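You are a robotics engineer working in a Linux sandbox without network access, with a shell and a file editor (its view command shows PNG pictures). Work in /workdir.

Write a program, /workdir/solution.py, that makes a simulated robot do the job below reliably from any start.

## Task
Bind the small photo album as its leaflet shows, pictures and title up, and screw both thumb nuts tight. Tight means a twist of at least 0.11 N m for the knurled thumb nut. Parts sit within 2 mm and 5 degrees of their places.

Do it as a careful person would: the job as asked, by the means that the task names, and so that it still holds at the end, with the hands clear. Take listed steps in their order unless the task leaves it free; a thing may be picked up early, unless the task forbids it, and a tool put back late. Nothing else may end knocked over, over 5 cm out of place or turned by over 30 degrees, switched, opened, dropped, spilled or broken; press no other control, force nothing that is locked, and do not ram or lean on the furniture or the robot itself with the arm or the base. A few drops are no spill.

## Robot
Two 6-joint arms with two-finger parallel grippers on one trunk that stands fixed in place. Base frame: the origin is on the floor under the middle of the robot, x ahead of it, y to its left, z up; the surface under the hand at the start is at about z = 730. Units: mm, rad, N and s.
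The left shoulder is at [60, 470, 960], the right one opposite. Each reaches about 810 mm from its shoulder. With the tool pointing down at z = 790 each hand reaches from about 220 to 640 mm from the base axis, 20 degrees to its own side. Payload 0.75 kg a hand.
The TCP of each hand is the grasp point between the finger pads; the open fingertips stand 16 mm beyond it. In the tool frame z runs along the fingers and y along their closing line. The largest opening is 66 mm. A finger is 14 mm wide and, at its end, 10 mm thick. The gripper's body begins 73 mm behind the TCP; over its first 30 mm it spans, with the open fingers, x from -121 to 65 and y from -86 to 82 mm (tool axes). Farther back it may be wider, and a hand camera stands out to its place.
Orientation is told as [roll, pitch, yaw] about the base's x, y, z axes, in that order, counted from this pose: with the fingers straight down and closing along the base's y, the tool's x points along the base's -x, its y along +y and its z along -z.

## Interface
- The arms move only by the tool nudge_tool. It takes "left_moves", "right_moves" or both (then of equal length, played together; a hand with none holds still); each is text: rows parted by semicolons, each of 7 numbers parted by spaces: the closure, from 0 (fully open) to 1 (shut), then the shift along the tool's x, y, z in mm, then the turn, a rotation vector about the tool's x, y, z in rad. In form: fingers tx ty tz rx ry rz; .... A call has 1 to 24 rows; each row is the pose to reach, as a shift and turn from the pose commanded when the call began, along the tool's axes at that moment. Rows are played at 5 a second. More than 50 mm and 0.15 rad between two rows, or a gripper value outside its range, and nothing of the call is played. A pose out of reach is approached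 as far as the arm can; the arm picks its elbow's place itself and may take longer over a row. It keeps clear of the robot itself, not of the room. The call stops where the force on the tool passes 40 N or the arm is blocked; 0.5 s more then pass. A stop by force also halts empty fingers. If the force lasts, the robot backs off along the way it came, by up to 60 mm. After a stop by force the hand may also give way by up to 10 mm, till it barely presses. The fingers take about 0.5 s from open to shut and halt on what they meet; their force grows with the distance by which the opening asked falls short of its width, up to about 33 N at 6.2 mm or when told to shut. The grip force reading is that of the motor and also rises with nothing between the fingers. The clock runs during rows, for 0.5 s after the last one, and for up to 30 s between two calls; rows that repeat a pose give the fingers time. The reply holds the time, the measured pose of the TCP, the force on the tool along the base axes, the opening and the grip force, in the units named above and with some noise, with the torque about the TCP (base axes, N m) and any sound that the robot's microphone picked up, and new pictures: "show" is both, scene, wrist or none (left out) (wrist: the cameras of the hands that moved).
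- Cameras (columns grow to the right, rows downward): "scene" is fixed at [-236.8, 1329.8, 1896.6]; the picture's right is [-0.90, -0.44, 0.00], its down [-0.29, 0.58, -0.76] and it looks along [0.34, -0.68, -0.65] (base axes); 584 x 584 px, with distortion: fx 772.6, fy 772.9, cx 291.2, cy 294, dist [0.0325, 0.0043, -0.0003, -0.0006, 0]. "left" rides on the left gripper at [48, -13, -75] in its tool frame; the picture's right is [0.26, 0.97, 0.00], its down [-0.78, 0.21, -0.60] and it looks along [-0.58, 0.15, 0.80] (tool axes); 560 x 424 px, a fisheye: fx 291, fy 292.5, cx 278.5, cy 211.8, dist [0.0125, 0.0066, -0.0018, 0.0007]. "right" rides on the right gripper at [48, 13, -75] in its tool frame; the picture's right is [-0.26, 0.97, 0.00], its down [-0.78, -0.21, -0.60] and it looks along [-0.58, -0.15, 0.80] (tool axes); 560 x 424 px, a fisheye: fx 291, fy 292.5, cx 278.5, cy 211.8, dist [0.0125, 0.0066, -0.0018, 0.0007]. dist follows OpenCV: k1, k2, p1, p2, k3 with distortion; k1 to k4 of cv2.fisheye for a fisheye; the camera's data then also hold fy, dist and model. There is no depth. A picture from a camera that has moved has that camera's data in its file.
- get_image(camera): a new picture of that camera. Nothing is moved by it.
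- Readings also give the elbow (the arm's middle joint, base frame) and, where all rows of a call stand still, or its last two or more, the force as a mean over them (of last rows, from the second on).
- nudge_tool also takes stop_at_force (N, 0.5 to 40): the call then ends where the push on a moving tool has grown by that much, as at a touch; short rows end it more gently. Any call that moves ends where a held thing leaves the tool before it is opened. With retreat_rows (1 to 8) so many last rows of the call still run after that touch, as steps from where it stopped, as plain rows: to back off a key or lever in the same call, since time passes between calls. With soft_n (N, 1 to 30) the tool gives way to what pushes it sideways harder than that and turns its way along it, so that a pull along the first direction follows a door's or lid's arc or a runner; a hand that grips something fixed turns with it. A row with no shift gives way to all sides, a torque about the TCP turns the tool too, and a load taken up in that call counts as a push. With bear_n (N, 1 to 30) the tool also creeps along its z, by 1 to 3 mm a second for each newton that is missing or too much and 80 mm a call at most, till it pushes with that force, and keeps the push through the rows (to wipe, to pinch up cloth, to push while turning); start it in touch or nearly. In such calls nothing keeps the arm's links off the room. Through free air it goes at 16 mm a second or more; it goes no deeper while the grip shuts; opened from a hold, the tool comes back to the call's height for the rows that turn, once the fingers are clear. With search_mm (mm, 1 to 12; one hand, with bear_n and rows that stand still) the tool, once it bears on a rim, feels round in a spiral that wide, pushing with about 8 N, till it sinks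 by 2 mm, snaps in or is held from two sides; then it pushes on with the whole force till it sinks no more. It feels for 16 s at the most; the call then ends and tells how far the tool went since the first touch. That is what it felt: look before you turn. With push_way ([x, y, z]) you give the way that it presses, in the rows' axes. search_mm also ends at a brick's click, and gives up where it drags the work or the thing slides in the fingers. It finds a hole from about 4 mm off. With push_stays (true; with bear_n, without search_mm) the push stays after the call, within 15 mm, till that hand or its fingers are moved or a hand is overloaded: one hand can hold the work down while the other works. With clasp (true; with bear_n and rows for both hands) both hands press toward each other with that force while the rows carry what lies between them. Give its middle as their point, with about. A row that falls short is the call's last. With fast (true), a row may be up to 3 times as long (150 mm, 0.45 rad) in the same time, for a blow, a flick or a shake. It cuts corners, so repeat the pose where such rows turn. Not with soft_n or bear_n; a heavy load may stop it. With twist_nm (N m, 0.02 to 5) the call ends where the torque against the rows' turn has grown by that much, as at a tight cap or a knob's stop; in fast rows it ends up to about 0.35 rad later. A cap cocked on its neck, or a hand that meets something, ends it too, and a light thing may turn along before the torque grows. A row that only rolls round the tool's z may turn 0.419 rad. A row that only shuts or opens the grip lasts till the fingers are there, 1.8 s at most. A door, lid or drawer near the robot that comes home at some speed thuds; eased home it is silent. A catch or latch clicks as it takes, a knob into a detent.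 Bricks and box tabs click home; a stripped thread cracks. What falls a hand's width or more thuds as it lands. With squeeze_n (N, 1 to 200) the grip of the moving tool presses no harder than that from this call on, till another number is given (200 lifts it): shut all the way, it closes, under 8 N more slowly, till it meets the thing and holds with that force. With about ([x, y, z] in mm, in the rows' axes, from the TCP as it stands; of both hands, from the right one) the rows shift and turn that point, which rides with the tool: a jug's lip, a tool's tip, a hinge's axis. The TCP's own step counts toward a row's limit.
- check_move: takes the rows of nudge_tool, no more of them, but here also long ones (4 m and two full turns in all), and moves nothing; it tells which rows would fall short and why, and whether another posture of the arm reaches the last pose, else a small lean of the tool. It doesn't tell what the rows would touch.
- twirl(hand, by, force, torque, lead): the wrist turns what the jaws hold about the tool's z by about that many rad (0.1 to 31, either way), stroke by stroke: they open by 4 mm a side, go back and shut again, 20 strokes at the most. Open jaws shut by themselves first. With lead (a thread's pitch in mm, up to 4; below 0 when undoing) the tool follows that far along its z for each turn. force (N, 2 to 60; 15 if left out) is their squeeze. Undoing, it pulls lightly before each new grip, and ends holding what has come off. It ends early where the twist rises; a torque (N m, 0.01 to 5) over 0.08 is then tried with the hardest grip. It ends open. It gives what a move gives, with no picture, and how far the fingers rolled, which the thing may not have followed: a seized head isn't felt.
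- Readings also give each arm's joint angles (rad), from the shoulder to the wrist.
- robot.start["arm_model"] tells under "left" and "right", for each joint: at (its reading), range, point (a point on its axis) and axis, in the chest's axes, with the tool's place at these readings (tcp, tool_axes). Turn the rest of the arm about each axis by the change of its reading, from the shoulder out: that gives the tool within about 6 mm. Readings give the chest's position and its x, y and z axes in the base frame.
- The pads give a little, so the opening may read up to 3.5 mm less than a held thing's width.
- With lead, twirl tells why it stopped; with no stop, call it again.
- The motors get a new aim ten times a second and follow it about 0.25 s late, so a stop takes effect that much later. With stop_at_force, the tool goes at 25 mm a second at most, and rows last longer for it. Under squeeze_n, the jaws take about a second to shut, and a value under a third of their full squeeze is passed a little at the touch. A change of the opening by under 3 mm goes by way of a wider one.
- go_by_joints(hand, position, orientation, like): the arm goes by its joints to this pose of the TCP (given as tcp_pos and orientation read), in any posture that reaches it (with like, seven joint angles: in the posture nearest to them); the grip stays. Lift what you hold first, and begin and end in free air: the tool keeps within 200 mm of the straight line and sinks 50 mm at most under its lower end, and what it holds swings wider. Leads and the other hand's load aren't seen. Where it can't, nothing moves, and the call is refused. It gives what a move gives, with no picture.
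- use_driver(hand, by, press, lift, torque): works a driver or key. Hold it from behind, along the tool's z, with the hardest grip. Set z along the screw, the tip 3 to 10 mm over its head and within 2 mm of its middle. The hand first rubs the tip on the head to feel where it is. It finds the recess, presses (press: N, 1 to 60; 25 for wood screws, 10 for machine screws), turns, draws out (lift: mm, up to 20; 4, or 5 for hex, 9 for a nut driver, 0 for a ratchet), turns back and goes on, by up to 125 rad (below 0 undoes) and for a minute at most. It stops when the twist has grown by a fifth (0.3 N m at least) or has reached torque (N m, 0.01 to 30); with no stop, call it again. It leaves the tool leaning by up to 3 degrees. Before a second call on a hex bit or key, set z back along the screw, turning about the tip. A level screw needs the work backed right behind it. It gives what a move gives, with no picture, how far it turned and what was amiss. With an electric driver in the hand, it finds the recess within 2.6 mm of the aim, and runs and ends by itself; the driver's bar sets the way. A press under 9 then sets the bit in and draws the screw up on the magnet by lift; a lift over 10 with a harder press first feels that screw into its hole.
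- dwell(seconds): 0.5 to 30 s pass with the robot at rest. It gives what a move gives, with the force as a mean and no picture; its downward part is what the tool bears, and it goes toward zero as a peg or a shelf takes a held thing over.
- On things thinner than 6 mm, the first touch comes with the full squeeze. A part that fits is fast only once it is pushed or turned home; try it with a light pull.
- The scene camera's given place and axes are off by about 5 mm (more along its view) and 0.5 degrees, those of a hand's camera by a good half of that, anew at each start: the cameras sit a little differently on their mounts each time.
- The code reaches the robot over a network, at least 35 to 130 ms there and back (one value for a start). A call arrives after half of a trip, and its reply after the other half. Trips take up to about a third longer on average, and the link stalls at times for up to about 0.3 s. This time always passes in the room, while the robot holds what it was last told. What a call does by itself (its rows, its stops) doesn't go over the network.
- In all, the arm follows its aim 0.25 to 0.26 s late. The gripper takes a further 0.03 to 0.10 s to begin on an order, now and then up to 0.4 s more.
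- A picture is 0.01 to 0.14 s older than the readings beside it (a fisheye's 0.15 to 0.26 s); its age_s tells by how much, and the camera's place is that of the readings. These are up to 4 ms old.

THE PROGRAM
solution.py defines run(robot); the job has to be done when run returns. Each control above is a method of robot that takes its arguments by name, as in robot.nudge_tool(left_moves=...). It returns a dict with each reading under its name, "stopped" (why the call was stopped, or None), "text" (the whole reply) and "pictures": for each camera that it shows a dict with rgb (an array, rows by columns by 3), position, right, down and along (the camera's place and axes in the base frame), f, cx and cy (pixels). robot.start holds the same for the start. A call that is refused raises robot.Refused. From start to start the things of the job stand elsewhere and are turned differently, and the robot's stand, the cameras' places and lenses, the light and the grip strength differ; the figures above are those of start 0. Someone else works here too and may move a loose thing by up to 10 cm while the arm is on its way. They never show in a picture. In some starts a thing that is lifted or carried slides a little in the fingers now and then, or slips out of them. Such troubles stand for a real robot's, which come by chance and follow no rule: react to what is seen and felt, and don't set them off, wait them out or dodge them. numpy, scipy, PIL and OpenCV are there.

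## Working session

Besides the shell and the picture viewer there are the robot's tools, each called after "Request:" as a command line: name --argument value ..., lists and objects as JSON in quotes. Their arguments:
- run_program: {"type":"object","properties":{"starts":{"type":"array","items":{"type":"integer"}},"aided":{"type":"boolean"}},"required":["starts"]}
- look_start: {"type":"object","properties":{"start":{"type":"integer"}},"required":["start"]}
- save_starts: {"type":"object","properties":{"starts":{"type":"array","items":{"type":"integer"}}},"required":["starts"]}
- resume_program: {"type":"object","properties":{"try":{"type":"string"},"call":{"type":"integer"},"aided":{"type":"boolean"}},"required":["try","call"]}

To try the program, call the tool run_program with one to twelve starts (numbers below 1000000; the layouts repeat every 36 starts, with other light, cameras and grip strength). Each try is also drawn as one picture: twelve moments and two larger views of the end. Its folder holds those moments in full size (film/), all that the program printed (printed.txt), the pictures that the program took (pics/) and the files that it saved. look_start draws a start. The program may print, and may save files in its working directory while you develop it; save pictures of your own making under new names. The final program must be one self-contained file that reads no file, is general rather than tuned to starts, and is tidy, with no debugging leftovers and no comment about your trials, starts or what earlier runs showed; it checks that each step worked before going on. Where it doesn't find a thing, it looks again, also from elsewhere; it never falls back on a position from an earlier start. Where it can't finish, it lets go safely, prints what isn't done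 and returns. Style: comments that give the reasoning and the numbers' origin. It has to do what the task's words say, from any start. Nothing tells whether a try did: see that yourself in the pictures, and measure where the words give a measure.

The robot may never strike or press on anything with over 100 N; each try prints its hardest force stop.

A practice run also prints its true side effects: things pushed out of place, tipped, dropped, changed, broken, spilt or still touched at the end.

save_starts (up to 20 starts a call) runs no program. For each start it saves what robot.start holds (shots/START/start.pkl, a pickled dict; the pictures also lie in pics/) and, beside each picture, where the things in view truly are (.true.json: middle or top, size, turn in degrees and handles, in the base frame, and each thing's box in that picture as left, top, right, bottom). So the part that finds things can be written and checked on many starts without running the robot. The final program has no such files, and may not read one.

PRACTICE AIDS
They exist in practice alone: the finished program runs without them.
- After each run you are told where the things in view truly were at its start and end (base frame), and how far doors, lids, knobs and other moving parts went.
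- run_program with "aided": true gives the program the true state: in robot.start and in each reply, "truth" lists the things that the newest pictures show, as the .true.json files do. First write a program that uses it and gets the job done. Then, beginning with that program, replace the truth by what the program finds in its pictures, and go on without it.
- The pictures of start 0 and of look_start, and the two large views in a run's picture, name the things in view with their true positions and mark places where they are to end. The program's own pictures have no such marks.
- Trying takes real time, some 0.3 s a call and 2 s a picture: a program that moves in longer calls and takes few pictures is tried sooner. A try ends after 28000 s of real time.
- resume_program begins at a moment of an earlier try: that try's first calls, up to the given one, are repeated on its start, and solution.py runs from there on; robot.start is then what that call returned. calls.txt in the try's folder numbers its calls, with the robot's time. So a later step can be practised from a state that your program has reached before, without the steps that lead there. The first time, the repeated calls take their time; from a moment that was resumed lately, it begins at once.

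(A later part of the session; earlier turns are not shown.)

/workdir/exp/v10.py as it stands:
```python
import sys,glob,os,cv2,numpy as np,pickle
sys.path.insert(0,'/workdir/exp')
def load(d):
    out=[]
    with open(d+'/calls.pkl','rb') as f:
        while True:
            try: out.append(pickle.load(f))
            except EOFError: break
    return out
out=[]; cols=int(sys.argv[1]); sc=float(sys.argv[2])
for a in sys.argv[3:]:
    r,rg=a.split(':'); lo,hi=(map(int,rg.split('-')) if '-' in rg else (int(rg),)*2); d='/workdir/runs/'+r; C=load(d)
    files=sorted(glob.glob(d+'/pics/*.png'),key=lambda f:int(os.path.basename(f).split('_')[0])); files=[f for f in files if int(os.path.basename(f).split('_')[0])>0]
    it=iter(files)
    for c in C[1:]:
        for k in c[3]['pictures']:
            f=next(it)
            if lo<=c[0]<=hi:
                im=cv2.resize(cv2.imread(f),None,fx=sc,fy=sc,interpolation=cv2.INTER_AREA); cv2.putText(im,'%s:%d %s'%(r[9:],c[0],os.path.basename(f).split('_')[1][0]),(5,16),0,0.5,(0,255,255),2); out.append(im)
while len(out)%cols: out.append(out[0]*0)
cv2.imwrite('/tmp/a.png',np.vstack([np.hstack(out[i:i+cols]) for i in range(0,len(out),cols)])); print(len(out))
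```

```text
truly, parts that move: pink mailer right inner wall turns from 90 (shut) to 0 (open) degrees: -0 at the start, -0 to -0 on the way, -0 at the end; pink mailer right wall top turns from 90 (shut) to 0 (open) degrees: -0 at the start, -0 to -0 on the way, -0 at the end; pink mailer right front ear turns from 90 (shut) to 0 (open) degrees: -0 at the start, -0 to -0 on the way, -0 at the end; pink mailer right outer wall turns from 90 (shut) to 0 (open) degrees: -0 at the start, -0 to -0 on the way, -0 at the end; pink mailer right back ear turns from 90 (shut) to 0 (open) degrees: 0 at the start, 0 to 0 on the way, 0 at the end; pink mailer right lid wing turns from 90 (shut) to 0 (open) degrees: 0 at the start, 0 to 0 on the way, 0 at the end; pink mailer back wall turns from 90 (shut) to 0 (open) degrees: -0 at the start, -0 to -0 on the way, -0 at the end; pink mailer front wall turns from 90 (shut) to 0 (open) degrees: 0 at the start, 0 to 0 on the way, 0 at the end
setbacks 0 calls 794 cpu 78
The album is bound.

start 67: the program ran to its end; ended at 1338 s after 747 calls; force stops 0; side effects: none; picture: runs/035_start67/film.png
truly, at the start (base frame, mm): blue album page middle [392.0, 445.0, 746.0], turned -95.0 degrees; album spacer middle [231.0, 468.0, 731.0], turned -104.0 degrees; orange album page middle [245.0, -100.0, 738.0], turned 32.0 degrees; album spacer middle [284.0, 376.0, 747.0], turned -89.0 degrees; yellow album page middle [271.0, 336.0, 751.0], turned -109.0 degrees; album spacer middle [470.0, 184.0, 747.0], turned 173.0 degrees; green album page middle [470.0, 21.0, 748.0], turned 0.0 degrees; album spacer middle [372.0, 378.0, 747.0], turned -89.0 degrees; album front cover middle [470.0, 110.0, 748.0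], turned 0.0 degrees; knurled thumb nut middle [336.0, -81.0, 737.0], turned -71.0 degrees; knurled thumb nut middle [551.0, -120.0, 737.0], turned 88.0 degrees; album back cover middle [285.0, 100.0, 762.0], turned -90.0 degrees; page rest middle [470.0, 110.0, 738.0], turned -90.0 degrees; spacer rest middle [306.0, 376.0, 738.0], turned 1.0 degrees; pink mailer right inner wall middle [319.0, 518.0, 731.0], turned to -0.0 degrees (shut 90.0, open 0.0); pink mailer right wall top middle [319.0, 548.0, 731.0], turned to -0.0 degrees (shut 90.0, open 0.0)
truly, at the end (base frame, mm): blue album page middle [286.0, 100.0, 750.0], turned -90.0 degrees; orange album page middle [285.0, 100.0, 755.0], turned -90.0 degrees; yellow album page middle [285.0, 100.0, 760.0], turned -90.0 degrees; green album page middle [285.0, 100.0, 765.0], turned -90.0 degrees; album front cover middle [285.0, 100.0, 770.0], turned -90.0 degrees; knurled thumb nut middle [307.0, 40.0, 778.0], turned 44.0 degrees; knurled thumb nut middle [307.0, 160.0, 778.0], turned 19.0 degrees; pink mailer right inner wall middle [376.0, 509.0, 732.0], turned to 0.0 degrees (shut 90.0, open 0.0); pink mailer right wall top middle [370.0, 538.0, 731.0], turned to -0.0 degrees (shut 90.0, open 0.0); pink mailer right outer wall middle [364.0, 569.0, 732.0], turned to -0.0 degrees (shut 90.0, open 0.0); pink mailer right front ear middle [288.0, 563.0, 732.0], turned to 0.0 degrees (shut 90.0, open 0.0); spacer rest middle [316.0, 368.0, 738.0], turned 4.0 degrees; pink mailer right back ear middle [435.0, 594.0, 732.0], turned to 0.0 degrees (shut 90.0, open 0.0); pink mailer front wall middle [265.0, 667.0, 732.0], turned to 0.0 degrees (shut 90.0, open 0.0); pink mailer middle [340.0, 682.0, 732.0],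 turned -78.0 degrees; pink mailer right lid wing middle [508.0, 618.0, 732.0], turned to 0.0 degrees (shut 90.0, open 0.0)
truly, parts that move: pink mailer right inner wall turns from 90 (shut) to 0 (open) degrees: -0 at the start, -0 to -0 on the way, 0 at the end; pink mailer right wall top turns from 90 (shut) to 0 (open) degrees: -0 at the start, -0 to -0 on the way, -0 at the end; pink mailer right outer wall turns from 90 (shut) to 0 (open) degrees: -0 at the start, -0 to -0 on the way, -0 at the end; pink mailer right back ear turns from 90 (shut) to 0 (open) degrees: 0 at the start, 0 to 0 on the way, 0 at the end; pink mailer right lid wing turns from 90 (shut) to 0 (open) degrees: 0 at the start, 0 to 0 on the way, 0 at the end; pink mailer right front ear turns from 90 (shut) to 0 (open) degrees: -0 at the start, -0 to -0 on the way, 0 at the end; pink mailer front wall turns from 90 (shut) to 0 (open) degrees: 0 at the start, 0 to 0 on the way, 0 at the end
setbacks 1 calls 742 cpu 90
The album is bound.

start 71: the program ran to its end; ended at 1726 s after 906 calls; force stops 0; side effects: none; picture: runs/035_start71/film.png
truly, at the start (base frame, mm): blue album page middle [299.0, 127.0, 748.0], turned -123.0 degrees; album spacer middle [247.0, -63.0, 731.0], turned 84.0 degrees; orange album page middle [500.0, -351.0, 748.0], turned -177.0 degrees; album spacer middle [404.0, -54.0, 746.0], turned 86.0 degrees; yellow album page middle [466.0, 167.0, 743.0], turned 143.0 degrees; album spacer middle [514.0, 31.0, 747.0], turned 3.0 degrees; green album page middle [515.0, -237.0, 748.0], turned -2.0 degrees; album spacer middle [411.0, 105.0, 750.0], turned -87.0 degrees; album front cover middle [563.0, -105.0, 748.0], turned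 125.0 degrees; knurled thumb nut middle [310.0, -309.0, 737.0], turned 2.0 degrees; knurled thumb nut middle [303.0, -358.0, 737.0], turned -125.0 degrees; spacer rest middle [344.0, 102.0, 738.0], turned 2.0 degrees; album back cover middle [335.0, -150.0, 762.0], turned -90.0 degrees; page rest middle [518.0, -148.0, 738.0], turned -92.0 degrees; pink mailer right inner wall middle [370.0, 268.0, 731.0], turned to -0.0 degrees (shut 90.0, open 0.0); pink mailer right wall top middle [370.0, 298.0, 731.0], turned to -0.0 degrees (shut 90.0, open 0.0)
truly, at the end (base frame, mm): blue album page middle [335.0, -150.0, 750.0], turned -89.0 degrees; album spacer middle [357.0, -150.0, 756.0], turned 90.0 degrees; orange album page middle [335.0, -150.0, 755.0], turned -90.0 degrees; album spacer middle [357.0, -149.0, 751.0], turned 91.0 degrees; yellow album page middle [336.0, -149.0, 760.0], turned -90.0 degrees; album spacer middle [356.0, -149.0, 766.0], turned -90.0 degrees; green album page middle [336.0, -150.0, 765.0], turned -90.0 degrees; album spacer middle [357.0, -150.0, 761.0], turned -90.0 degrees; album front cover middle [335.0, -149.0, 770.0], turned -90.0 degrees; knurled thumb nut middle [357.0, -210.0, 778.0], turned -91.0 degrees; knurled thumb nut middle [356.0, -90.0, 778.0], turned 113.0 degrees; pink mailer left front ear middle [294.0, 551.0, 731.0], turned to -0.0 degrees (shut 90.0, open 0.0); pink mailer left outer wall middle [370.0, 561.0, 731.0], turned to -0.0 degrees (shut 90.0, open 0.0); pink mailer middle [370.0, 445.0, 731.0], turned -90.0 degrees; pink mailer front wall middle [293.0, 445.0, 731.0], turned to 0.0 degrees (shut 90.0, open 0.0); pink mailer left wall top middle [370.0, 592.0, 731.0], turned to -0.0 degrees (shut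 90.0, open 0.0)
truly, parts that move: pink mailer right inner wall turns from 90 (shut) to 0 (open) degrees: -0 at the start, -0 to -0 on the way, -0 at the end; pink mailer right wall top turns from 90 (shut) to 0 (open) degrees: -0 at the start, -0 to -0 on the way, -0 at the end; pink mailer right outer wall turns from 90 (shut) to 0 (open) degrees: -0 at the start, -0 to -0 on the way, -0 at the end; pink mailer right front ear turns from 90 (shut) to 0 (open) degrees: -0 at the start, -0 to -0 on the way, -0 at the end; pink mailer front wall turns from 90 (shut) to 0 (open) degrees: 0 at the start, 0 to 0 on the way, 0 at the end; pink mailer right back ear turns from 90 (shut) to 0 (open) degrees: 0 at the start, 0 to 0 on the way, 0 at the end; pink mailer right lid wing turns from 90 (shut) to 0 (open) degrees: 0 at the start, 0 to 0 on the way, 0 at the end; pink mailer lid turns from 90 (shut) to 0 (open) degrees: -0 at the start, -0 to -0 on the way, -0 at the end
setbacks 1 calls 901 cpu 112
The album is bound.
```

```bash
cd /workdir
grep -n 'SETBACK\|parting\|shift page\|DONE' runs/035_start348/say.txt | cut -c1-170; echo; grep -v 'trim' runs/035_start352/say.txt | sed -n '/parting/,$p' | cut -c1-220 | head -60
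```

```text
12:[70 35s]   shift page [536.5 195.5 746.    0.   -0.  165. ]
22:[104 47s]   parting [475.4 158.  961.6  90.   30.  180. ] [59.5  7.1  0.   0.  -0.  69.5] way [1. 0. 0.] 44 H [-18.   0.] B [74.96 48.29]
65:[197 55s]   parting [502.4 158.  970.2  90.   15.  180. ] [100.2  18.1   0.2   0.3  -0.2  69.8] way [ 0.71 -0.71  0.  ] 8 H [-18.   0.] B [108.52  40.6 ]
69:[214 55s] SETBACK the right hand missed its grip on a page and its spacer 
94:[299 66s] DONE blue page
108:[334 71s] DONE spacer
122:[370 75s] DONE orange page
142:[424 80s] DONE spacer
157:[468 83s] DONE yellow page
171:[503 86s] DONE spacer
185:[541 90s] DONE green page
218:[619 96s] DONE spacer
237:[670 99s] DONE front cover
256:[725 106s] DONE thumb nut
294:[882 116s] SETBACK the arm was out of reach 
298:[901 119s] SETBACK the arm was out of reach 
302:[920 122s] SETBACK the arm was out of reach 
306:[939 126s] SETBACK the arm was out of reach 
310:[958 129s] SETBACK the arm was out of reach 
314:[977 133s] SETBACK the arm was out of reach 
317:[993 134s] SETBACK the arm was out of reach 
321:[1012 138s] SETBACK the arm was out of reach 
325:[1031 141s] SETBACK the arm was out of reach 
329:[1050 143s] SETBACK the arm was out of reach 
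332:[1066 145s] SETBACK the arm was out of reach 
336:[1085 149s] SETBACK the arm was out of reach 
340:[1104 151s] SETBACK the arm was out of reach 
344:[1123 155s] SETBACK the arm was out of reach 
348:[1142 158s] SETBACK the arm was out of reach 
351:[1158 159s] SETBACK the arm was out of reach 
355:[1177 162s] SETBACK the arm was out of reach 
359:[1196 165s] SETBACK the arm was out of reach 

[396 85s]   parting [ 397.6  158.   983.7   90.   -45.  -180. ] [-10.9 -55.2   0.    0.   -0.  -38.1] way [ 0.5  -0.87  0.  ] 36 H [12.  0.] B [  8. -70.]
[399 85s]   hold [-0.1  0.  -0.1  0.1 -0.1 -0.1] n105 0.63 56.9
[408 85s]   taken spacer [-0.4 -3.6 -0.9  0.8 -0.   0.2] 13.6 32.8
[414 85s]   taken blue page [-1.2  4.1 -1.  -0.8 -0.5 -0.3] 36.9 32.8
[414 85s] SETBACK it found no way there; nothing moved CRASH Traceback (most recent call last):
  File "solution.py", line 2560, in unwedge
    apart = parting.work()
  File "solution.py", line 2183, in work
    self.take_page()
    ~~~~~~~~~~~~~~^^
  File "solution.py", line 2152, in take_page
    self.hold = self.take(self.holder, page, self.draw.holding, PAGES[0])
                ~~~~~~~~~^^^^^^^^^^^^^^^^^^^^^^^^^^^^^^^^^^^^^^^^^^^^^^^^
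  File "solution.py", line 2142, in take
    raise Setback(f"the {arm.side} hand missed its grip on a page and its spacer")
<run_path>.Setback: the left hand missed its grip on a page and its spacer

During handling of the above exception, another exception occurred:

Traceback (most recent call last):
  File "solution.py", line 2687, in work
    self.step()
    ~~~~~~~~~^^
  File "solution.py", line 2249, in step
    (self.unwedge if plan.part.shape.is_page else self.shift_page)(plan.stuck, where)
    ~~~~~~~~~~~~~~~~~~~~~~~~~~~~~~~~~~~~~~~~~~~~~~~~~~~~~~~~~~~~~~^^^^^^^^^^^^^^^^^^^
  File "solution.py", line 2564, in unwedge
    arm.take_aim()
    ~~~~~~~~~~~~^^
  File "solution.py", line 984, in take_aim
    self.read(self.robot.go_by_joints(
              ~~~~~~~~~~~~~~~~~~~~~~~^
  File "solution.py", line 2775, in call
    reply = getattr(self.robot, name)(**args)
Refused: it found no way there; nothing moved

[414 85s] SETBACK it found no way there; nothing moved CRASH Traceback (most recent call last):
  File "solution.py", line 2685, in work
    self.recover()
    ~~~~~~~~~~~~^^
  File "solution.py", line 2674, in recover
    self.get_clear()
    ~~~~~~~~~~~~~~^^
  File "solution.py", line 2656, in get_clear
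    arm.take_aim()
    ~~~~~~~~~~~~^^
  File "solution.py", line 984, in take_aim
    self.read(self.robot.go_by_joints(
              ~~~~~~~~~~~~~~~~~~~~~~~^
        hand=self.side, position=reading[:3, 3].tolist(), orientation=orientation.tolist(),
        ^^^^^^^^^^^^^^^^^^^^^^^^^^^^^^^^^^^^^^^^^^^^^^^^^^^^^^^^^^^^^^^^^^^^^^^^^^^^^^^^^^^
```

```bash
cd /workdir; grep -n 'SETBACK\|DONE\|Pull\|search' runs/035_start61/say.txt | cut -c1-170
```

```text
18:[113 48s] DONE blue page
32:[151 55s] DONE spacer
55:[220 63s] DONE orange page
56:[220 64s] PLAN Pull spacer right cost 7.5 at [198.8 -41.  728.5  -1.8   0.1  92.6] n262 off 75 tilt 32 ask -0 [89.91  4.04  0.  ]
57:[227 68s]   anew Pull spacer right cost 7.5 at [198.2 -39.5 727.8  -1.8  -0.3  92.2] n156 off -75 tilt 32 ask 0 [89.93  3.53  0.  ]
59:[244 72s] PLAN Pull spacer left cost 7.7 at [195.7 279.2 726.1   0.4   0.4 101.5] n332 off -75 tilt 32 ask -0 [88.2  17.91  0.  ]
60:[251 76s]   anew Pull spacer left cost 7.6 at [194.4 274.9 728.3  -1.1   0.1 101.8] n171 off 75 tilt 32 ask -0 [88.09 18.42  0.  ]
75:[302 88s] DONE spacer
94:[343 91s] DONE yellow page
95:[343 92s] PLAN Pull spacer left cost 8.0 at [232.3 363.6 745.    0.4   0.2  96.3] n169 off -0 tilt 32 ask -0 [89.46  9.8   0.  ]
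96:[350 94s]   anew Pull spacer left cost 8.0 at [231.5 364.1 744.4 -11.1   0.3  96.4] n187 off 0 tilt 32 ask -0 [89.44 10.02  0.  ]
119:[427 104s] DONE spacer
141:[495 110s] DONE green page
145:[510 115s]   anew Pull spacer right cost 10.7 at [219.2 -45.6 728.5  -2.2  -0.1 139.7] n85 off 73 tilt 32 ask 1 [17.85  9.02  0.  ]
146:[510 116s] PLAN Pull spacer right cost 10.7 at [219.2 -45.6 728.5  -2.2  -0.1 139.7] n85 off 73 tilt 32 ask 1 [17.85  9.02  0.  ]
149:[524 120s]   anew Pull spacer right cost 10.7 at [218.6 -45.3 728.3  -2.8   0.2 139.7] n97 off 73 tilt 32 ask 1 [17.85  9.01  0.  ]
150:[524 121s] PLAN Pull spacer right cost 10.7 at [218.6 -45.3 728.3  -2.8   0.2 139.7] n97 off 73 tilt 32 ask 1 [17.85  9.01  0.  ]
154:[538 126s] search for spacer
157:[590 142s]   anew Pull spacer right cost 10.7 at [218.8 -45.3 730.8  -2.5   0.9 139.4] n115 off 73 tilt 32 ask 0 [17.9   8.91  0.  ]
158:[590 142s] PLAN Pull spacer right cost 10.7 at [218.8 -45.3 730.8  -2.5   0.9 139.4] n115 off 73 tilt 32 ask 0 [17.9   8.91  0.  ]
159:[596 144s]   anew Pull spacer right cost 10.7 at [218.1 -45.9 730.1  -2.6   0.9 140.1] n154 off 73 tilt 32 ask 0 [17.79  9.15  0.  ]
174:[650 149s] DONE spacer
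196:[713 156s] DONE front cover
209:[751 161s] DONE thumb nut
219:[809 163s] SETBACK there is no nut on the post 
232:[860 170s] DONE thumb nut
248:[931 172s] SETBACK there is no nut on the post 
261:[983 180s] DONE thumb nut
266:[1009 180s] SETBACK there is no nut on the post 
279:[1063 188s] DONE thumb nut
293:[1117 191s] SETBACK the nut doesn't meet the front cover 
303:[1167 198s] SETBACK the nut doesn't meet the front cover 
313:[1215 204s] SETBACK the nut doesn't meet the front cover 
324:[1265 209s] SETBACK the nut doesn't meet the front cover 
334:[1315 215s] SETBACK the nut doesn't meet the front cover 
344:[1364 221s] SETBACK the nut doesn't meet the front cover 
354:[1410 228s] SETBACK the nut doesn't meet the front cover 
364:[1455 234s] SETBACK the nut doesn't meet the front cover 
374:[1500 240s] SETBACK the nut doesn't meet the front cover 
384:[1546 247s] SETBACK the nut doesn't meet the front cover 
```

```bash
cd /workdir; sed -n 196,292p runs/035_start61/say.txt | cut -c1-200
```

```text
[713 156s] DONE front cover
[713 157s] PLAN Grasp thumb nut left cost 0.0 at [364.7  32.9 728.2  -1.2   0.6  75. ] n68 off 0 tilt -0 ask -1 lift 0.0 direct
[719 160s]   anew Grasp thumb nut left cost 0.0 at [364.3  32.8 729.4  -0.7  -0.6  74.8] n59 off -0 tilt -0 ask -0 lift 0.0 direct
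[722 160s]       trim 0 worst 0.45
[723 160s]   down [ 0.3  0.2 -0.7 -0.  -0.  -0.1]
[725 160s]   closed 17.2 [ 0.4  0.7 -1.7 -0.  -0.  -0.1]
[727 161s]   hold [ 0.8 -0.1  1.5  0.   0.   0. ] n16 0.81 16.9
[732 161s]   hold [-0.3 -0.   0.1 -0.  -0.   0. ] n10 0.46 16.8
[732 161s]   hold [-4.3  0.4 -3.2 -0.1 -0.  -0. ] n10 0.42 16.8
[736 161s]   gauge -3.3
[745 161s]       trim 6 worst 0.61
[745 161s]   over [-0.6 -0.2  2.4  0.3  0.3 -0.3]
[747 161s]   in [-0.7  0.   0.4  0.3  0.2 -0.4]
[751 161s] DONE thumb nut
[762 162s]       trim 5 worst 0.22
[767 162s]      0 free [-0.36  0.24 -2.38] [-0.67 -0.26 -3.97] 0.06 25.9
[773 162s]       trim 1 worst 0.79
[777 162s]      1 free [ 0.2  -0.05 -1.32] [-0.42 -0.36 -2.15] 0.02 26.1
[783 162s]       trim 1 worst 0.74
[787 162s]      2 free [-0.4   0.76  0.61] [-0.37 -0.45  1.19] 0.04 25.6
[796 162s]       trim 3 worst 0.99
[800 163s]      3 free [-2.03  0.05 -2.42] [-0.84 -0.44 -1.34] 0.01 25.9
[807 163s]       trim 1 worst 1.07
[809 163s] SETBACK there is no nut on the post 
[820 165s]   scene: thu [286, 17, 773, -3, -6, 0] n65; thu [392, -164, 728, -6, -4, 0] n55 | rests [[500, 76, 90], [280, 346, 9]]
[820 166s] PLAN Grasp thumb nut left cost 0.0 at [286.2  16.8 772.8  -3.3  -6.1   0.2] n65 off -0 tilt -5 ask -5 lift 0.0 direct
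[826 169s]   anew Grasp thumb nut left cost 0.0 at [285.2  17.2 772.7  -1.   -1.6   0.1] n52 off 0 tilt -5 ask -1 lift 0.0 direct
[829 169s]       trim 0 worst 0.75
[830 169s]   down [-1.  -0.3  0.6 -0.1 -0.1  0.1]
[832 169s]   closed 17.0 [-0.8 -0.3  0.3 -0.1  0.  -0. ]
[834 169s]   hold [ 0.3 -0.6 -0.   0.1  0.   0. ] n17 0.81 16.7
[840 170s]   hold [-0.1  0.1 -0.6 -0.   0.  -0. ] n14 0.74 16.1
[844 170s]   gauge 2.3
[853 170s]       trim 6 worst 0.51
[853 170s]   over [ 0.1 -0.5  3.5 -0.2 -0.2  0.1]
[856 170s]   in [ 1.9  1.3  1.8  0.2 -0.7 -0. ]
[860 170s] DONE thumb nut
[867 170s]       trim 1 worst 0.51
[872 170s]      0 free [0.38 0.16 1.48] [ 1.95  2.16 -3.25] 0.05 25.7
[880 171s]       trim 0 worst 0.37
[883 171s]    ! nudge_tool stopped in row 13 (left hand): the torque grew by the amount asked; the commanded pose is now the measured one []
[883 171s]      1 STOP [0.53 0.65 3.01] [ 0.14 -0.35  3.19] at 0.19 25.8
[894 171s]       trim 5 worst 0.37
[897 171s]      2 free [-0.08  0.65  0.12] [-0.36 -0.86  0.59] 0.04 25.9
[901 171s]       trim 0 worst 0.93
[905 171s]    ! nudge_tool stopped in row 6 (left hand): the torque grew by the amount asked; the commanded pose is now the measured one []
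[905 171s]      3 STOP [-0.27 -0.56  0.68] [-2.35 -1.76  0.88] at -1.16 26.4
[912 171s]       trim 0 worst 0.54
[915 171s]      4 free [0.49 0.35 1.99] [ 0.19 -0.36  1.96] 0.01 25.7
[919 171s]       trim 0 worst 0.65
[923 171s]      5 free [-0.6  -0.06 -0.6 ] [ 1.01  1.05 -0.27] 0.0 25.7
[929 171s]       trim 0 worst 0.74
[931 172s] SETBACK there is no nut on the post 
[942 174s]   scene: thu [392, -164, 728, -8, -4, 0] n60; thu [328, -50, 772, -3, 2, 0] n53 | rests [[504, 75, 92], [281, 346, 9]]
[944 175s] PLAN Grasp thumb nut right cost 0.0 at [328.5 -49.8 772.5  -3.    1.8  -0. ] n53 off 0 tilt -0 ask -3 lift 0.0 direct
[950 179s]   anew Grasp thumb nut right cost 0.1 at [327.  -47.4 773.4   1.6   6.9  -0.1] n54 off 0 tilt 5 ask -2 lift 0.0 direct
[955 179s]       trim 2 worst 0.35
[956 179s]   down [-0.1  0.3  0.3  0.2 -0.4 -0.5]
[958 179s]   closed 16.3 [ 0.4  0.7  1.3  0.2 -0.3 -0.6]
[960 179s]   hold [ 0.6 -0.4  0.1  0.1  0.  -0. ] n11 0.59 16.3
[964 179s]   hold [ 0.1  0.1  0.3 -0.   0.   0. ] n10 0.55 16.3
[967 179s]   gauge 0.9
[976 179s]       trim 6 worst 0.19
[976 179s]   over [ 0.  -0.2  2.4 -0.2  0.2 -0.3]
[979 180s]   in [ 0.9 -0.3 -3.2 -0.4 -0.1 -0.4]
[983 180s] DONE thumb nut
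[990 180s]       trim 0 worst 0.53
[994 180s]    ! nudge_tool stopped in row 11 (right hand): the torque grew by the amount asked; the commanded pose is now the measured one []
[994 180s]      0 STOP [ 0.01 -0.46  2.39] [ 5.74 -3.14 -0.75] at 0.59 25.8
[1007 180s]       trim 6 worst 0.65
[1009 180s] SETBACK there is no nut on the post 
[1020 182s]   scene: thu [357, -17, 756, 2, 1, 0] n70; thu [392, -164, 728, -8, -4, 0] n60 | rests [[504, 75, 92], [281, 346, 9]]
[1020 183s] PLAN Grasp thumb nut right cost 0.0 at [357.  -17.4 755.9   1.6   1.2   0. ] n70 off -0 tilt -0 ask -2 lift 0.0 direct
[1026 187s]   anew Grasp thumb nut right cost 0.0 at [357.6 -17.6 756.9   0.8   1.    0. ] n39 off -0 tilt -0 ask -1 lift 0.0 direct
[1033 187s]       trim 4 worst 0.44
[1034 187s]   down [ 0.4 -0.3 -1.2 -0.2 -0.2 -0. ]
[1036 187s]   closed 16.3 [ 0.9 -0.4 -0.6 -0.2 -0.1 -0.2]
[1038 187s]   hold [ 1.5  0.4 -0.5 -0.1  0.1  0. ] n15 0.66 16.1
[1042 187s]   hold [ 0.5  0.5 -0.6 -0.   0.  -0. ] n14 0.64 16.3
[1046 187s]   gauge 2.0
[1055 188s]       trim 6 worst 0.14
[1055 188s]   over [-0.1 -0.1  4.5 -0.2  0.4  0.2]
[1059 188s]   in [-1.4  2.7 -2.1 -0.   0.7  0.2]
[1063 188s] DONE thumb nut
[1071 188s]       trim 0 worst 0.32
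[1075 188s]    ! nudge_tool stopped in row 3 (right hand): the torque grew by the amount asked; the commanded pose is now the measured one []
[1075 188s]      0 STOP [0.41 0.46 0.61] [0.62 0.26 0.41] at 2.76 26.2
[1082 188s]       trim 2 worst 0.60
[1085 188s]    ! nudge_tool stopped in row 13 (right hand): the torque grew by the amount asked; the commanded pose is now the measured one []
[1085 188s]      1 STOP [ 0.63  0.28 -0.67] [ 0.12  0.18 -0.68] at 2.14 26.5
[1089 189s] PLAN Grasp thumb nut right cost 0.9 at [ 391.1 -163.6  728.6   -8.    -3.9    0.3] n58 off 1 tilt -10 ask 5 lift 0.0 direct
[1097 191s]   anew Grasp thumb nut right cost 1.3 at [ 391.2 -162.6  730.6   -4.5   -4.1    0.4] n56 off 2 tilt -15 ask 2 lift 0.0 direct
[1101 191s]       trim 1 worst 0.50
[1102 191s]   down [-0.2  0.5  0.3  0.2  0.3 -0.2]
[1104 191s]   closed 16.8 [-0.1  0.5  0.6  0.3  0.2 -0.2]
[1106 191s]   hold [-0.1 -0.1  0.   0.  -0.  -0. ] n14 0.71 16.8
[1110 191s]   hold [ 0.1 -0.1 -0.3 -0.1  0.   0. ] n17 0.78 16.8
```

```bash
cd /workdir; sed -n 256,300p runs/035_start348/say.txt | cut -c1-200; sed -n 5,26p runs/035_start348/say.txt | cut -c1-200;  sed -n 58,95p runs/035_start348/say.txt | cut -c1-200
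```

```text
[725 106s] DONE thumb nut
[733 107s]       trim 0 worst 0.52
[738 107s]      0 free [0.28 0.62 0.09] [ 0.08  0.03 -0.92] 0.02 27.4
[743 107s]       trim 0 worst 0.51
[747 107s]      1 free [ 0.27 -0.48  0.4 ] [0.49 0.53 0.27] 0.03 27.8
[755 107s]       trim 2 worst 0.97
[759 107s]      2 free [ 0.77 -0.68 -2.32] [ 0.59 -0.15 -1.95] 0.08 28.3
[764 107s]       trim 0 worst 0.93
[768 107s]      3 free [ 0.97 -1.27  0.08] [ 1.49 -0.45  0.76] 0.04 27.9
[776 107s]       trim 2 worst 0.30
[779 107s]    ! nudge_tool stopped in row 4 (left hand): the torque grew by the amount asked; the commanded pose is now the measured one []
[779 107s]      4 STOP [-0.11 -0.13 -3.09] [-0.11 -0.23 -3.1 ] at 2.32 28.2
[785 107s]       trim 2 worst 0.44
[788 107s]      5 free [ 0.28  0.05 -2.16] [ 0.29  0.35 -2.16] -0.04 27.7
[791 108s]       trim 0 worst 1.02
[795 108s]      6 free [-0.22  0.95 -2.16] [-0.92  0.64 -1.55] 0.1 28.0
[801 108s]       trim 1 worst 0.42
[805 108s]    ! nudge_tool stopped in row 10 (left hand): the torque grew by the amount asked; the commanded pose is now the measured one []
[805 108s]      7 STOP [-0.93  1.31 -1.61] [-0.74  0.61 -1.  ] at -1.85 28.3
[812 108s]       trim 2 worst 0.34
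[815 108s]      8 free [-0.55  0.5  -0.88] [-0.56  0.29 -0.77] -0.02 28.0
[818 108s]       trim 0 worst 0.60
[821 108s]    ! nudge_tool stopped in row 9 (left hand): the torque grew by the amount asked; the commanded pose is now the measured one []
[821 108s]      9 STOP [-0.46  0.38 -0.56] [-0.95  0.69 -0.57] at 1.15 27.6
[826 108s]       trim 1 worst 0.37
[829 108s]    ! nudge_tool stopped in row 3 (left hand): the torque grew by the amount asked; the commanded pose is now the measured one []
[829 108s]      10 STOP [-0.57  0.76 -1.63] [-0.97  0.68 -1.45] at 2.77 28.3
[835 109s] PLAN Grasp thumb nut right cost 23.5 at [ 309.1 -123.   736.5   -5.9   87.1 -131.6] n49 off 5 tilt 10 ask -0 lift 0.0 
[841 110s]   anew Grasp thumb nut right cost 23.4 at [ 308.4 -122.8  739.5   -7.3   87.1 -131.5] n43 off 5 tilt 10 ask -0 lift 0.0 
[846 110s]       trim 2 worst 0.55
[847 111s]   down [ 0.4  0.5 -0.1  0.   0.3 -0.6]
[849 111s]   closed 16.4 [-0.4  0.1  0.1  0.1 -0.  -0.6]
[851 111s]   hold [-2.1 -0.3  0.4  0.  -0.   0. ] n11 0.63 16.4
[851 112s]   lay down [292.  -52.  730.2   0.   -0.  135. ]
[863 113s] PLAN Grasp thumb nut left cost 0.2 at [292.  -52.  730.2   0.   -0.  135. ] n43 off -0 tilt 5 ask 0 lift 0.0 direct
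[870 114s]   anew Grasp thumb nut right cost 12.6 at [292.8 -52.1 742.8  -0.5  88.1 135.6] n54 off 2 tilt 40 ask -0 lift 0.0 
[873 114s] PLAN Grasp thumb nut right cost 11.8 at [292.8 -52.1 742.8  -0.5  88.1 135.6] n54 off 2 tilt 40 ask -0 lift 0.0 
[880 116s]   anew Grasp thumb nut right cost 11.1 at [293.2 -52.2 741.7  -0.3  86.1 136.3] n34 off 2 tilt 40 ask 0 lift 0.0 
[882 116s] SETBACK the arm was out of reach 
[892 117s]   scene: thu [294, -54, 738, 0, 85, 136] n62 | rests [[535, 105, 88], [339, 394, 174]]
[892 118s] PLAN Grasp thumb nut right cost 9.6 at [294.  -54.3 738.5  -0.3  85.1 136.1] n62 off 4 tilt 40 ask -0 lift 0.0 
[899 119s]   anew Grasp thumb nut right cost 9.4 at [294.4 -53.7 740.2   0.3  84.5 136.8] n36 off 4 tilt 40 ask -0 lift 0.0 
[901 119s] SETBACK the arm was out of reach 
[911 121s]   scene: thu [294, -54, 738, 0, 85, 137] n58 | rests [[535, 105, 88], [339, 394, 174]]
[911 121s] PLAN Grasp thumb nut right cost 9.5 at [294.1 -54.3 738.1   0.4  84.9 137.2] n58 off 4 tilt 40 ask 0 lift 0.0 
[56 32s] PLAN Grasp spacer left cost 0.6 at [527.2 296.9 745.1  -6.1   0.2 159.6] n270 off 25 tilt 0 ask -6 lift 4.0 
[62 34s]   anew Grasp spacer left cost 1.2 at [527.2 297.2 746.2  -4.9   0.3 159.5] n148 off 45 tilt -5 ask -5 lift 2.5 
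[65 35s]       trim 0 worst 0.61
[66 35s]   down [-0.2 -0.6 -0.5  0.3  0.  -0.3]
[68 35s]   closed 13.9 [-0.6 -0.2 -0.6  0.3 -0.1 -0.3]
[70 35s]   hold [-0.6 -0.1  0.5 -0.   0.7 -0.4] n57 0.63 13.9
[70 35s]   rider? blue page up 8 0.63 down 1 0.08
[70 35s]   shift page [536.5 195.5 746.    0.   -0.  165. ]
[74 36s]   hold [-0.  -0.1 -0.3 -0.  -0.3  0.1] n57 0.62 13.9
[89 39s]   scene: blu [536, 194, 746, 0, 0, 165] n394; spa [477, 204, 747, 1, -1, -126] n174; spa [316, 394, 745, 5, 0, 84] n312; spa [283, 476, 740, -1, 8, 87] n281; spa [404, 386, 744, -2, 1, 84] n2
[89 40s] PLAN Grasp blue page left cost 4.1 at [536.3 194.5 745.8  -0.4   0.2 164.8] n394 off 5 tilt 0 ask 0 lift 0.0 
[95 42s]   anew Grasp blue page left cost 4.1 at [536.4 195.  746.2   1.    0.  164.7] n266 off 5 tilt 0 ask 0 lift 0.0 
[98 42s]       trim 0 worst 0.40
[99 42s]   down [1.4 0.4 1.4 0.1 0.3 0. ]
[101 42s]   closed 57.0 [1.2 0.1 1.5 0.1 0.2 0. ]
[103 42s]   hold [ 0.1 -0.5  0.3  0.2  0.1  0. ] n106 0.75 57.0
[103 43s]   rider? spacer up 36 0.62 down 12 0.19
[104 47s]   parting [475.4 158.  961.6  90.   30.  180. ] [59.5  7.1  0.   0.  -0.  69.5] way [1. 0. 0.] 44 H [-18.   0.] B [74.96 48.29]
[107 47s]   hold [ 0.1 -0.  -0.3 -0.1 -0.1  0. ] n108 0.75 57.0
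[113 47s]       trim 0 worst 0.75
[116 47s]   taken spacer [-0.9 -0.  -0.6  0.4 -0.5 -0.2] 13.6 28.0
[121 47s]       trim 2 worst 1.12
[182 49s]         truth []
[184 49s]   pull [103.2  14.4  -1.9  70.2] 1 0 F 5 [ 5.  1. -1.] 56.9 15.1
[186 49s]   pull [101.9  15.9  -1.6  70. ] 5 0 F 5 [ 5. -0.  2.] 56.9 14.5
[188 49s]   pull [101.2  17.   -1.2  69.7] 9 0 F 5 [ 5. -0.  1.] 56.9 14.2
[190 49s]   pull [100.2  18.1  -1.   69.5] 16 0 F 5 [ 5. -0.  2.] 56.9 14.2
[191 49s]         truth []
[196 49s]    ! nudge_tool None ['heard: thud']
[197 55s]   parting [502.4 158.  970.2  90.   15.  180. ] [100.2  18.1   0.2   0.3  -0.2  69.8] way [ 0.71 -0.71  0.  ] 8 H [-18.   0.] B [108.52  40.6 ]
[199 55s]   hold [ 1.9 -0.4 -1.2  0.6 -0.6  0.3] n93 0.79 56.9
[205 55s]       trim 0 worst 0.77
[208 55s]   taken spacer [-1.4 -0.3 -0.5  0.1 -0.2  0.1] 0.2 21.4
[214 55s] SETBACK the right hand missed its grip on a page and its spacer 
[216 56s]   lay down [580.  452.  740.7   0.   -0.  -90. ]
[220 56s]   hold [ 0.2 -0.   0.1  0.1 -0.  -0.1] n92 0.78 56.9
[235 60s]   scene: blu [580, 452, 741, 0, 0, -90] n266; spa [381, 138, 747, 7, 11, 24] n168; spa [316, 394, 745, 5, 0, 84] n312; spa [283, 476, 740, -1, 8, 87] n281; spa [404, 386, 744, -2, 1, 84] n20
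[235 60s] PLAN Grasp spacer left cost 0.1 at [380.7 138.  747.    7.3  10.9  24.2] n168 off 35 tilt 1 ask 7 lift 0.0 
[242 62s]   anew Grasp spacer left cost 0.1 at [380.5 137.6 746.8   7.7  10.8  24.3] n166 off 35 tilt 1 ask 8 lift 0.0 
[245 62s]       trim 0 worst 0.35
[246 62s]   down [ 0.6  0.7 -0.6 -0.1  0.1  0.2]
[248 62s]   closed 14.0 [ 0.4  0.7 -0.3 -0.2  0.   0.1]
[250 62s]   hold [-0.1 -0.1  0.5  0.   0.2 -0.4] n63 0.65 14.0
[250 63s]   lay down [525.1 195.2 746.    0.   -0.   -1.5]
[254 63s]   hold [-0.1 -0.1 -0.1 -0.  -0.2  0.1] n77 0.79 14.0
[260 63s] PLAN Grasp blue page left cost 0.0 at [580.  452.  740.7   0.   -0.  -90. ] n266 off 15 tilt -0 ask 0 lift 0.0 direct
[269 65s]   anew Grasp blue page left cost 0.9 at [580.4 450.9 729.4   0.5  -0.1 -90. ] n295 off 15 tilt -0 ask 0 lift 3.5 direct
[275 65s]       trim 3 worst 0.82
[276 65s]   down [-1.   1.2  0.  -0.   0.4 -0.8]
[278 65s]   closed 56.7 [-0.5  1.  -0.3 -0.   0.5 -0.9]
[280 65s]   hold [ 0.1 -0.4  0.4  0.4 -0.2 -0.3] n129 0.81 56.7
[284 66s]   hold [ 0.1 -0.  -0.  -0.   0.  -0. ] n126 0.79 56.7
[287 66s]   hold [-0.1 -0.  -0.  -0.1 -0.1  0. ] n124 0.77 56.7
[289 66s]       trim 2 worst 0.29
[289 66s]   over [ 0.3 -0.1  3.2  0.1 -0.1 -0. ]
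[291 66s]   hold [-0.  -0.  -0.1  0.  -0.1  0.1] n123 0.77 56.7
[291 66s]   in [ -0.9  -1.2 -11.3  -0.    0.1  -0. ] [-11.12 -11.43] lift 0.0
[299 66s]   PLACED blue page (array([-0.6, -0.5,  0.6, -0.1, -0.4, -0.3]), 286, np.float64(0.79))
[299 66s] DONE blue page
[299 67s] PLAN Grasp spacer left cost 0.1 at [525.1 195.2 746.    0.   -0.   -1.5] n166 off 15 tilt -5 ask 0 lift 0.0 direct
```

```bash
cd /workdir; python exp/v10.py 4 0.8 035_start61:727-750 035_start61:812-842 035_start61:933-964 035_start61:1012-1020
```

```text
20
```

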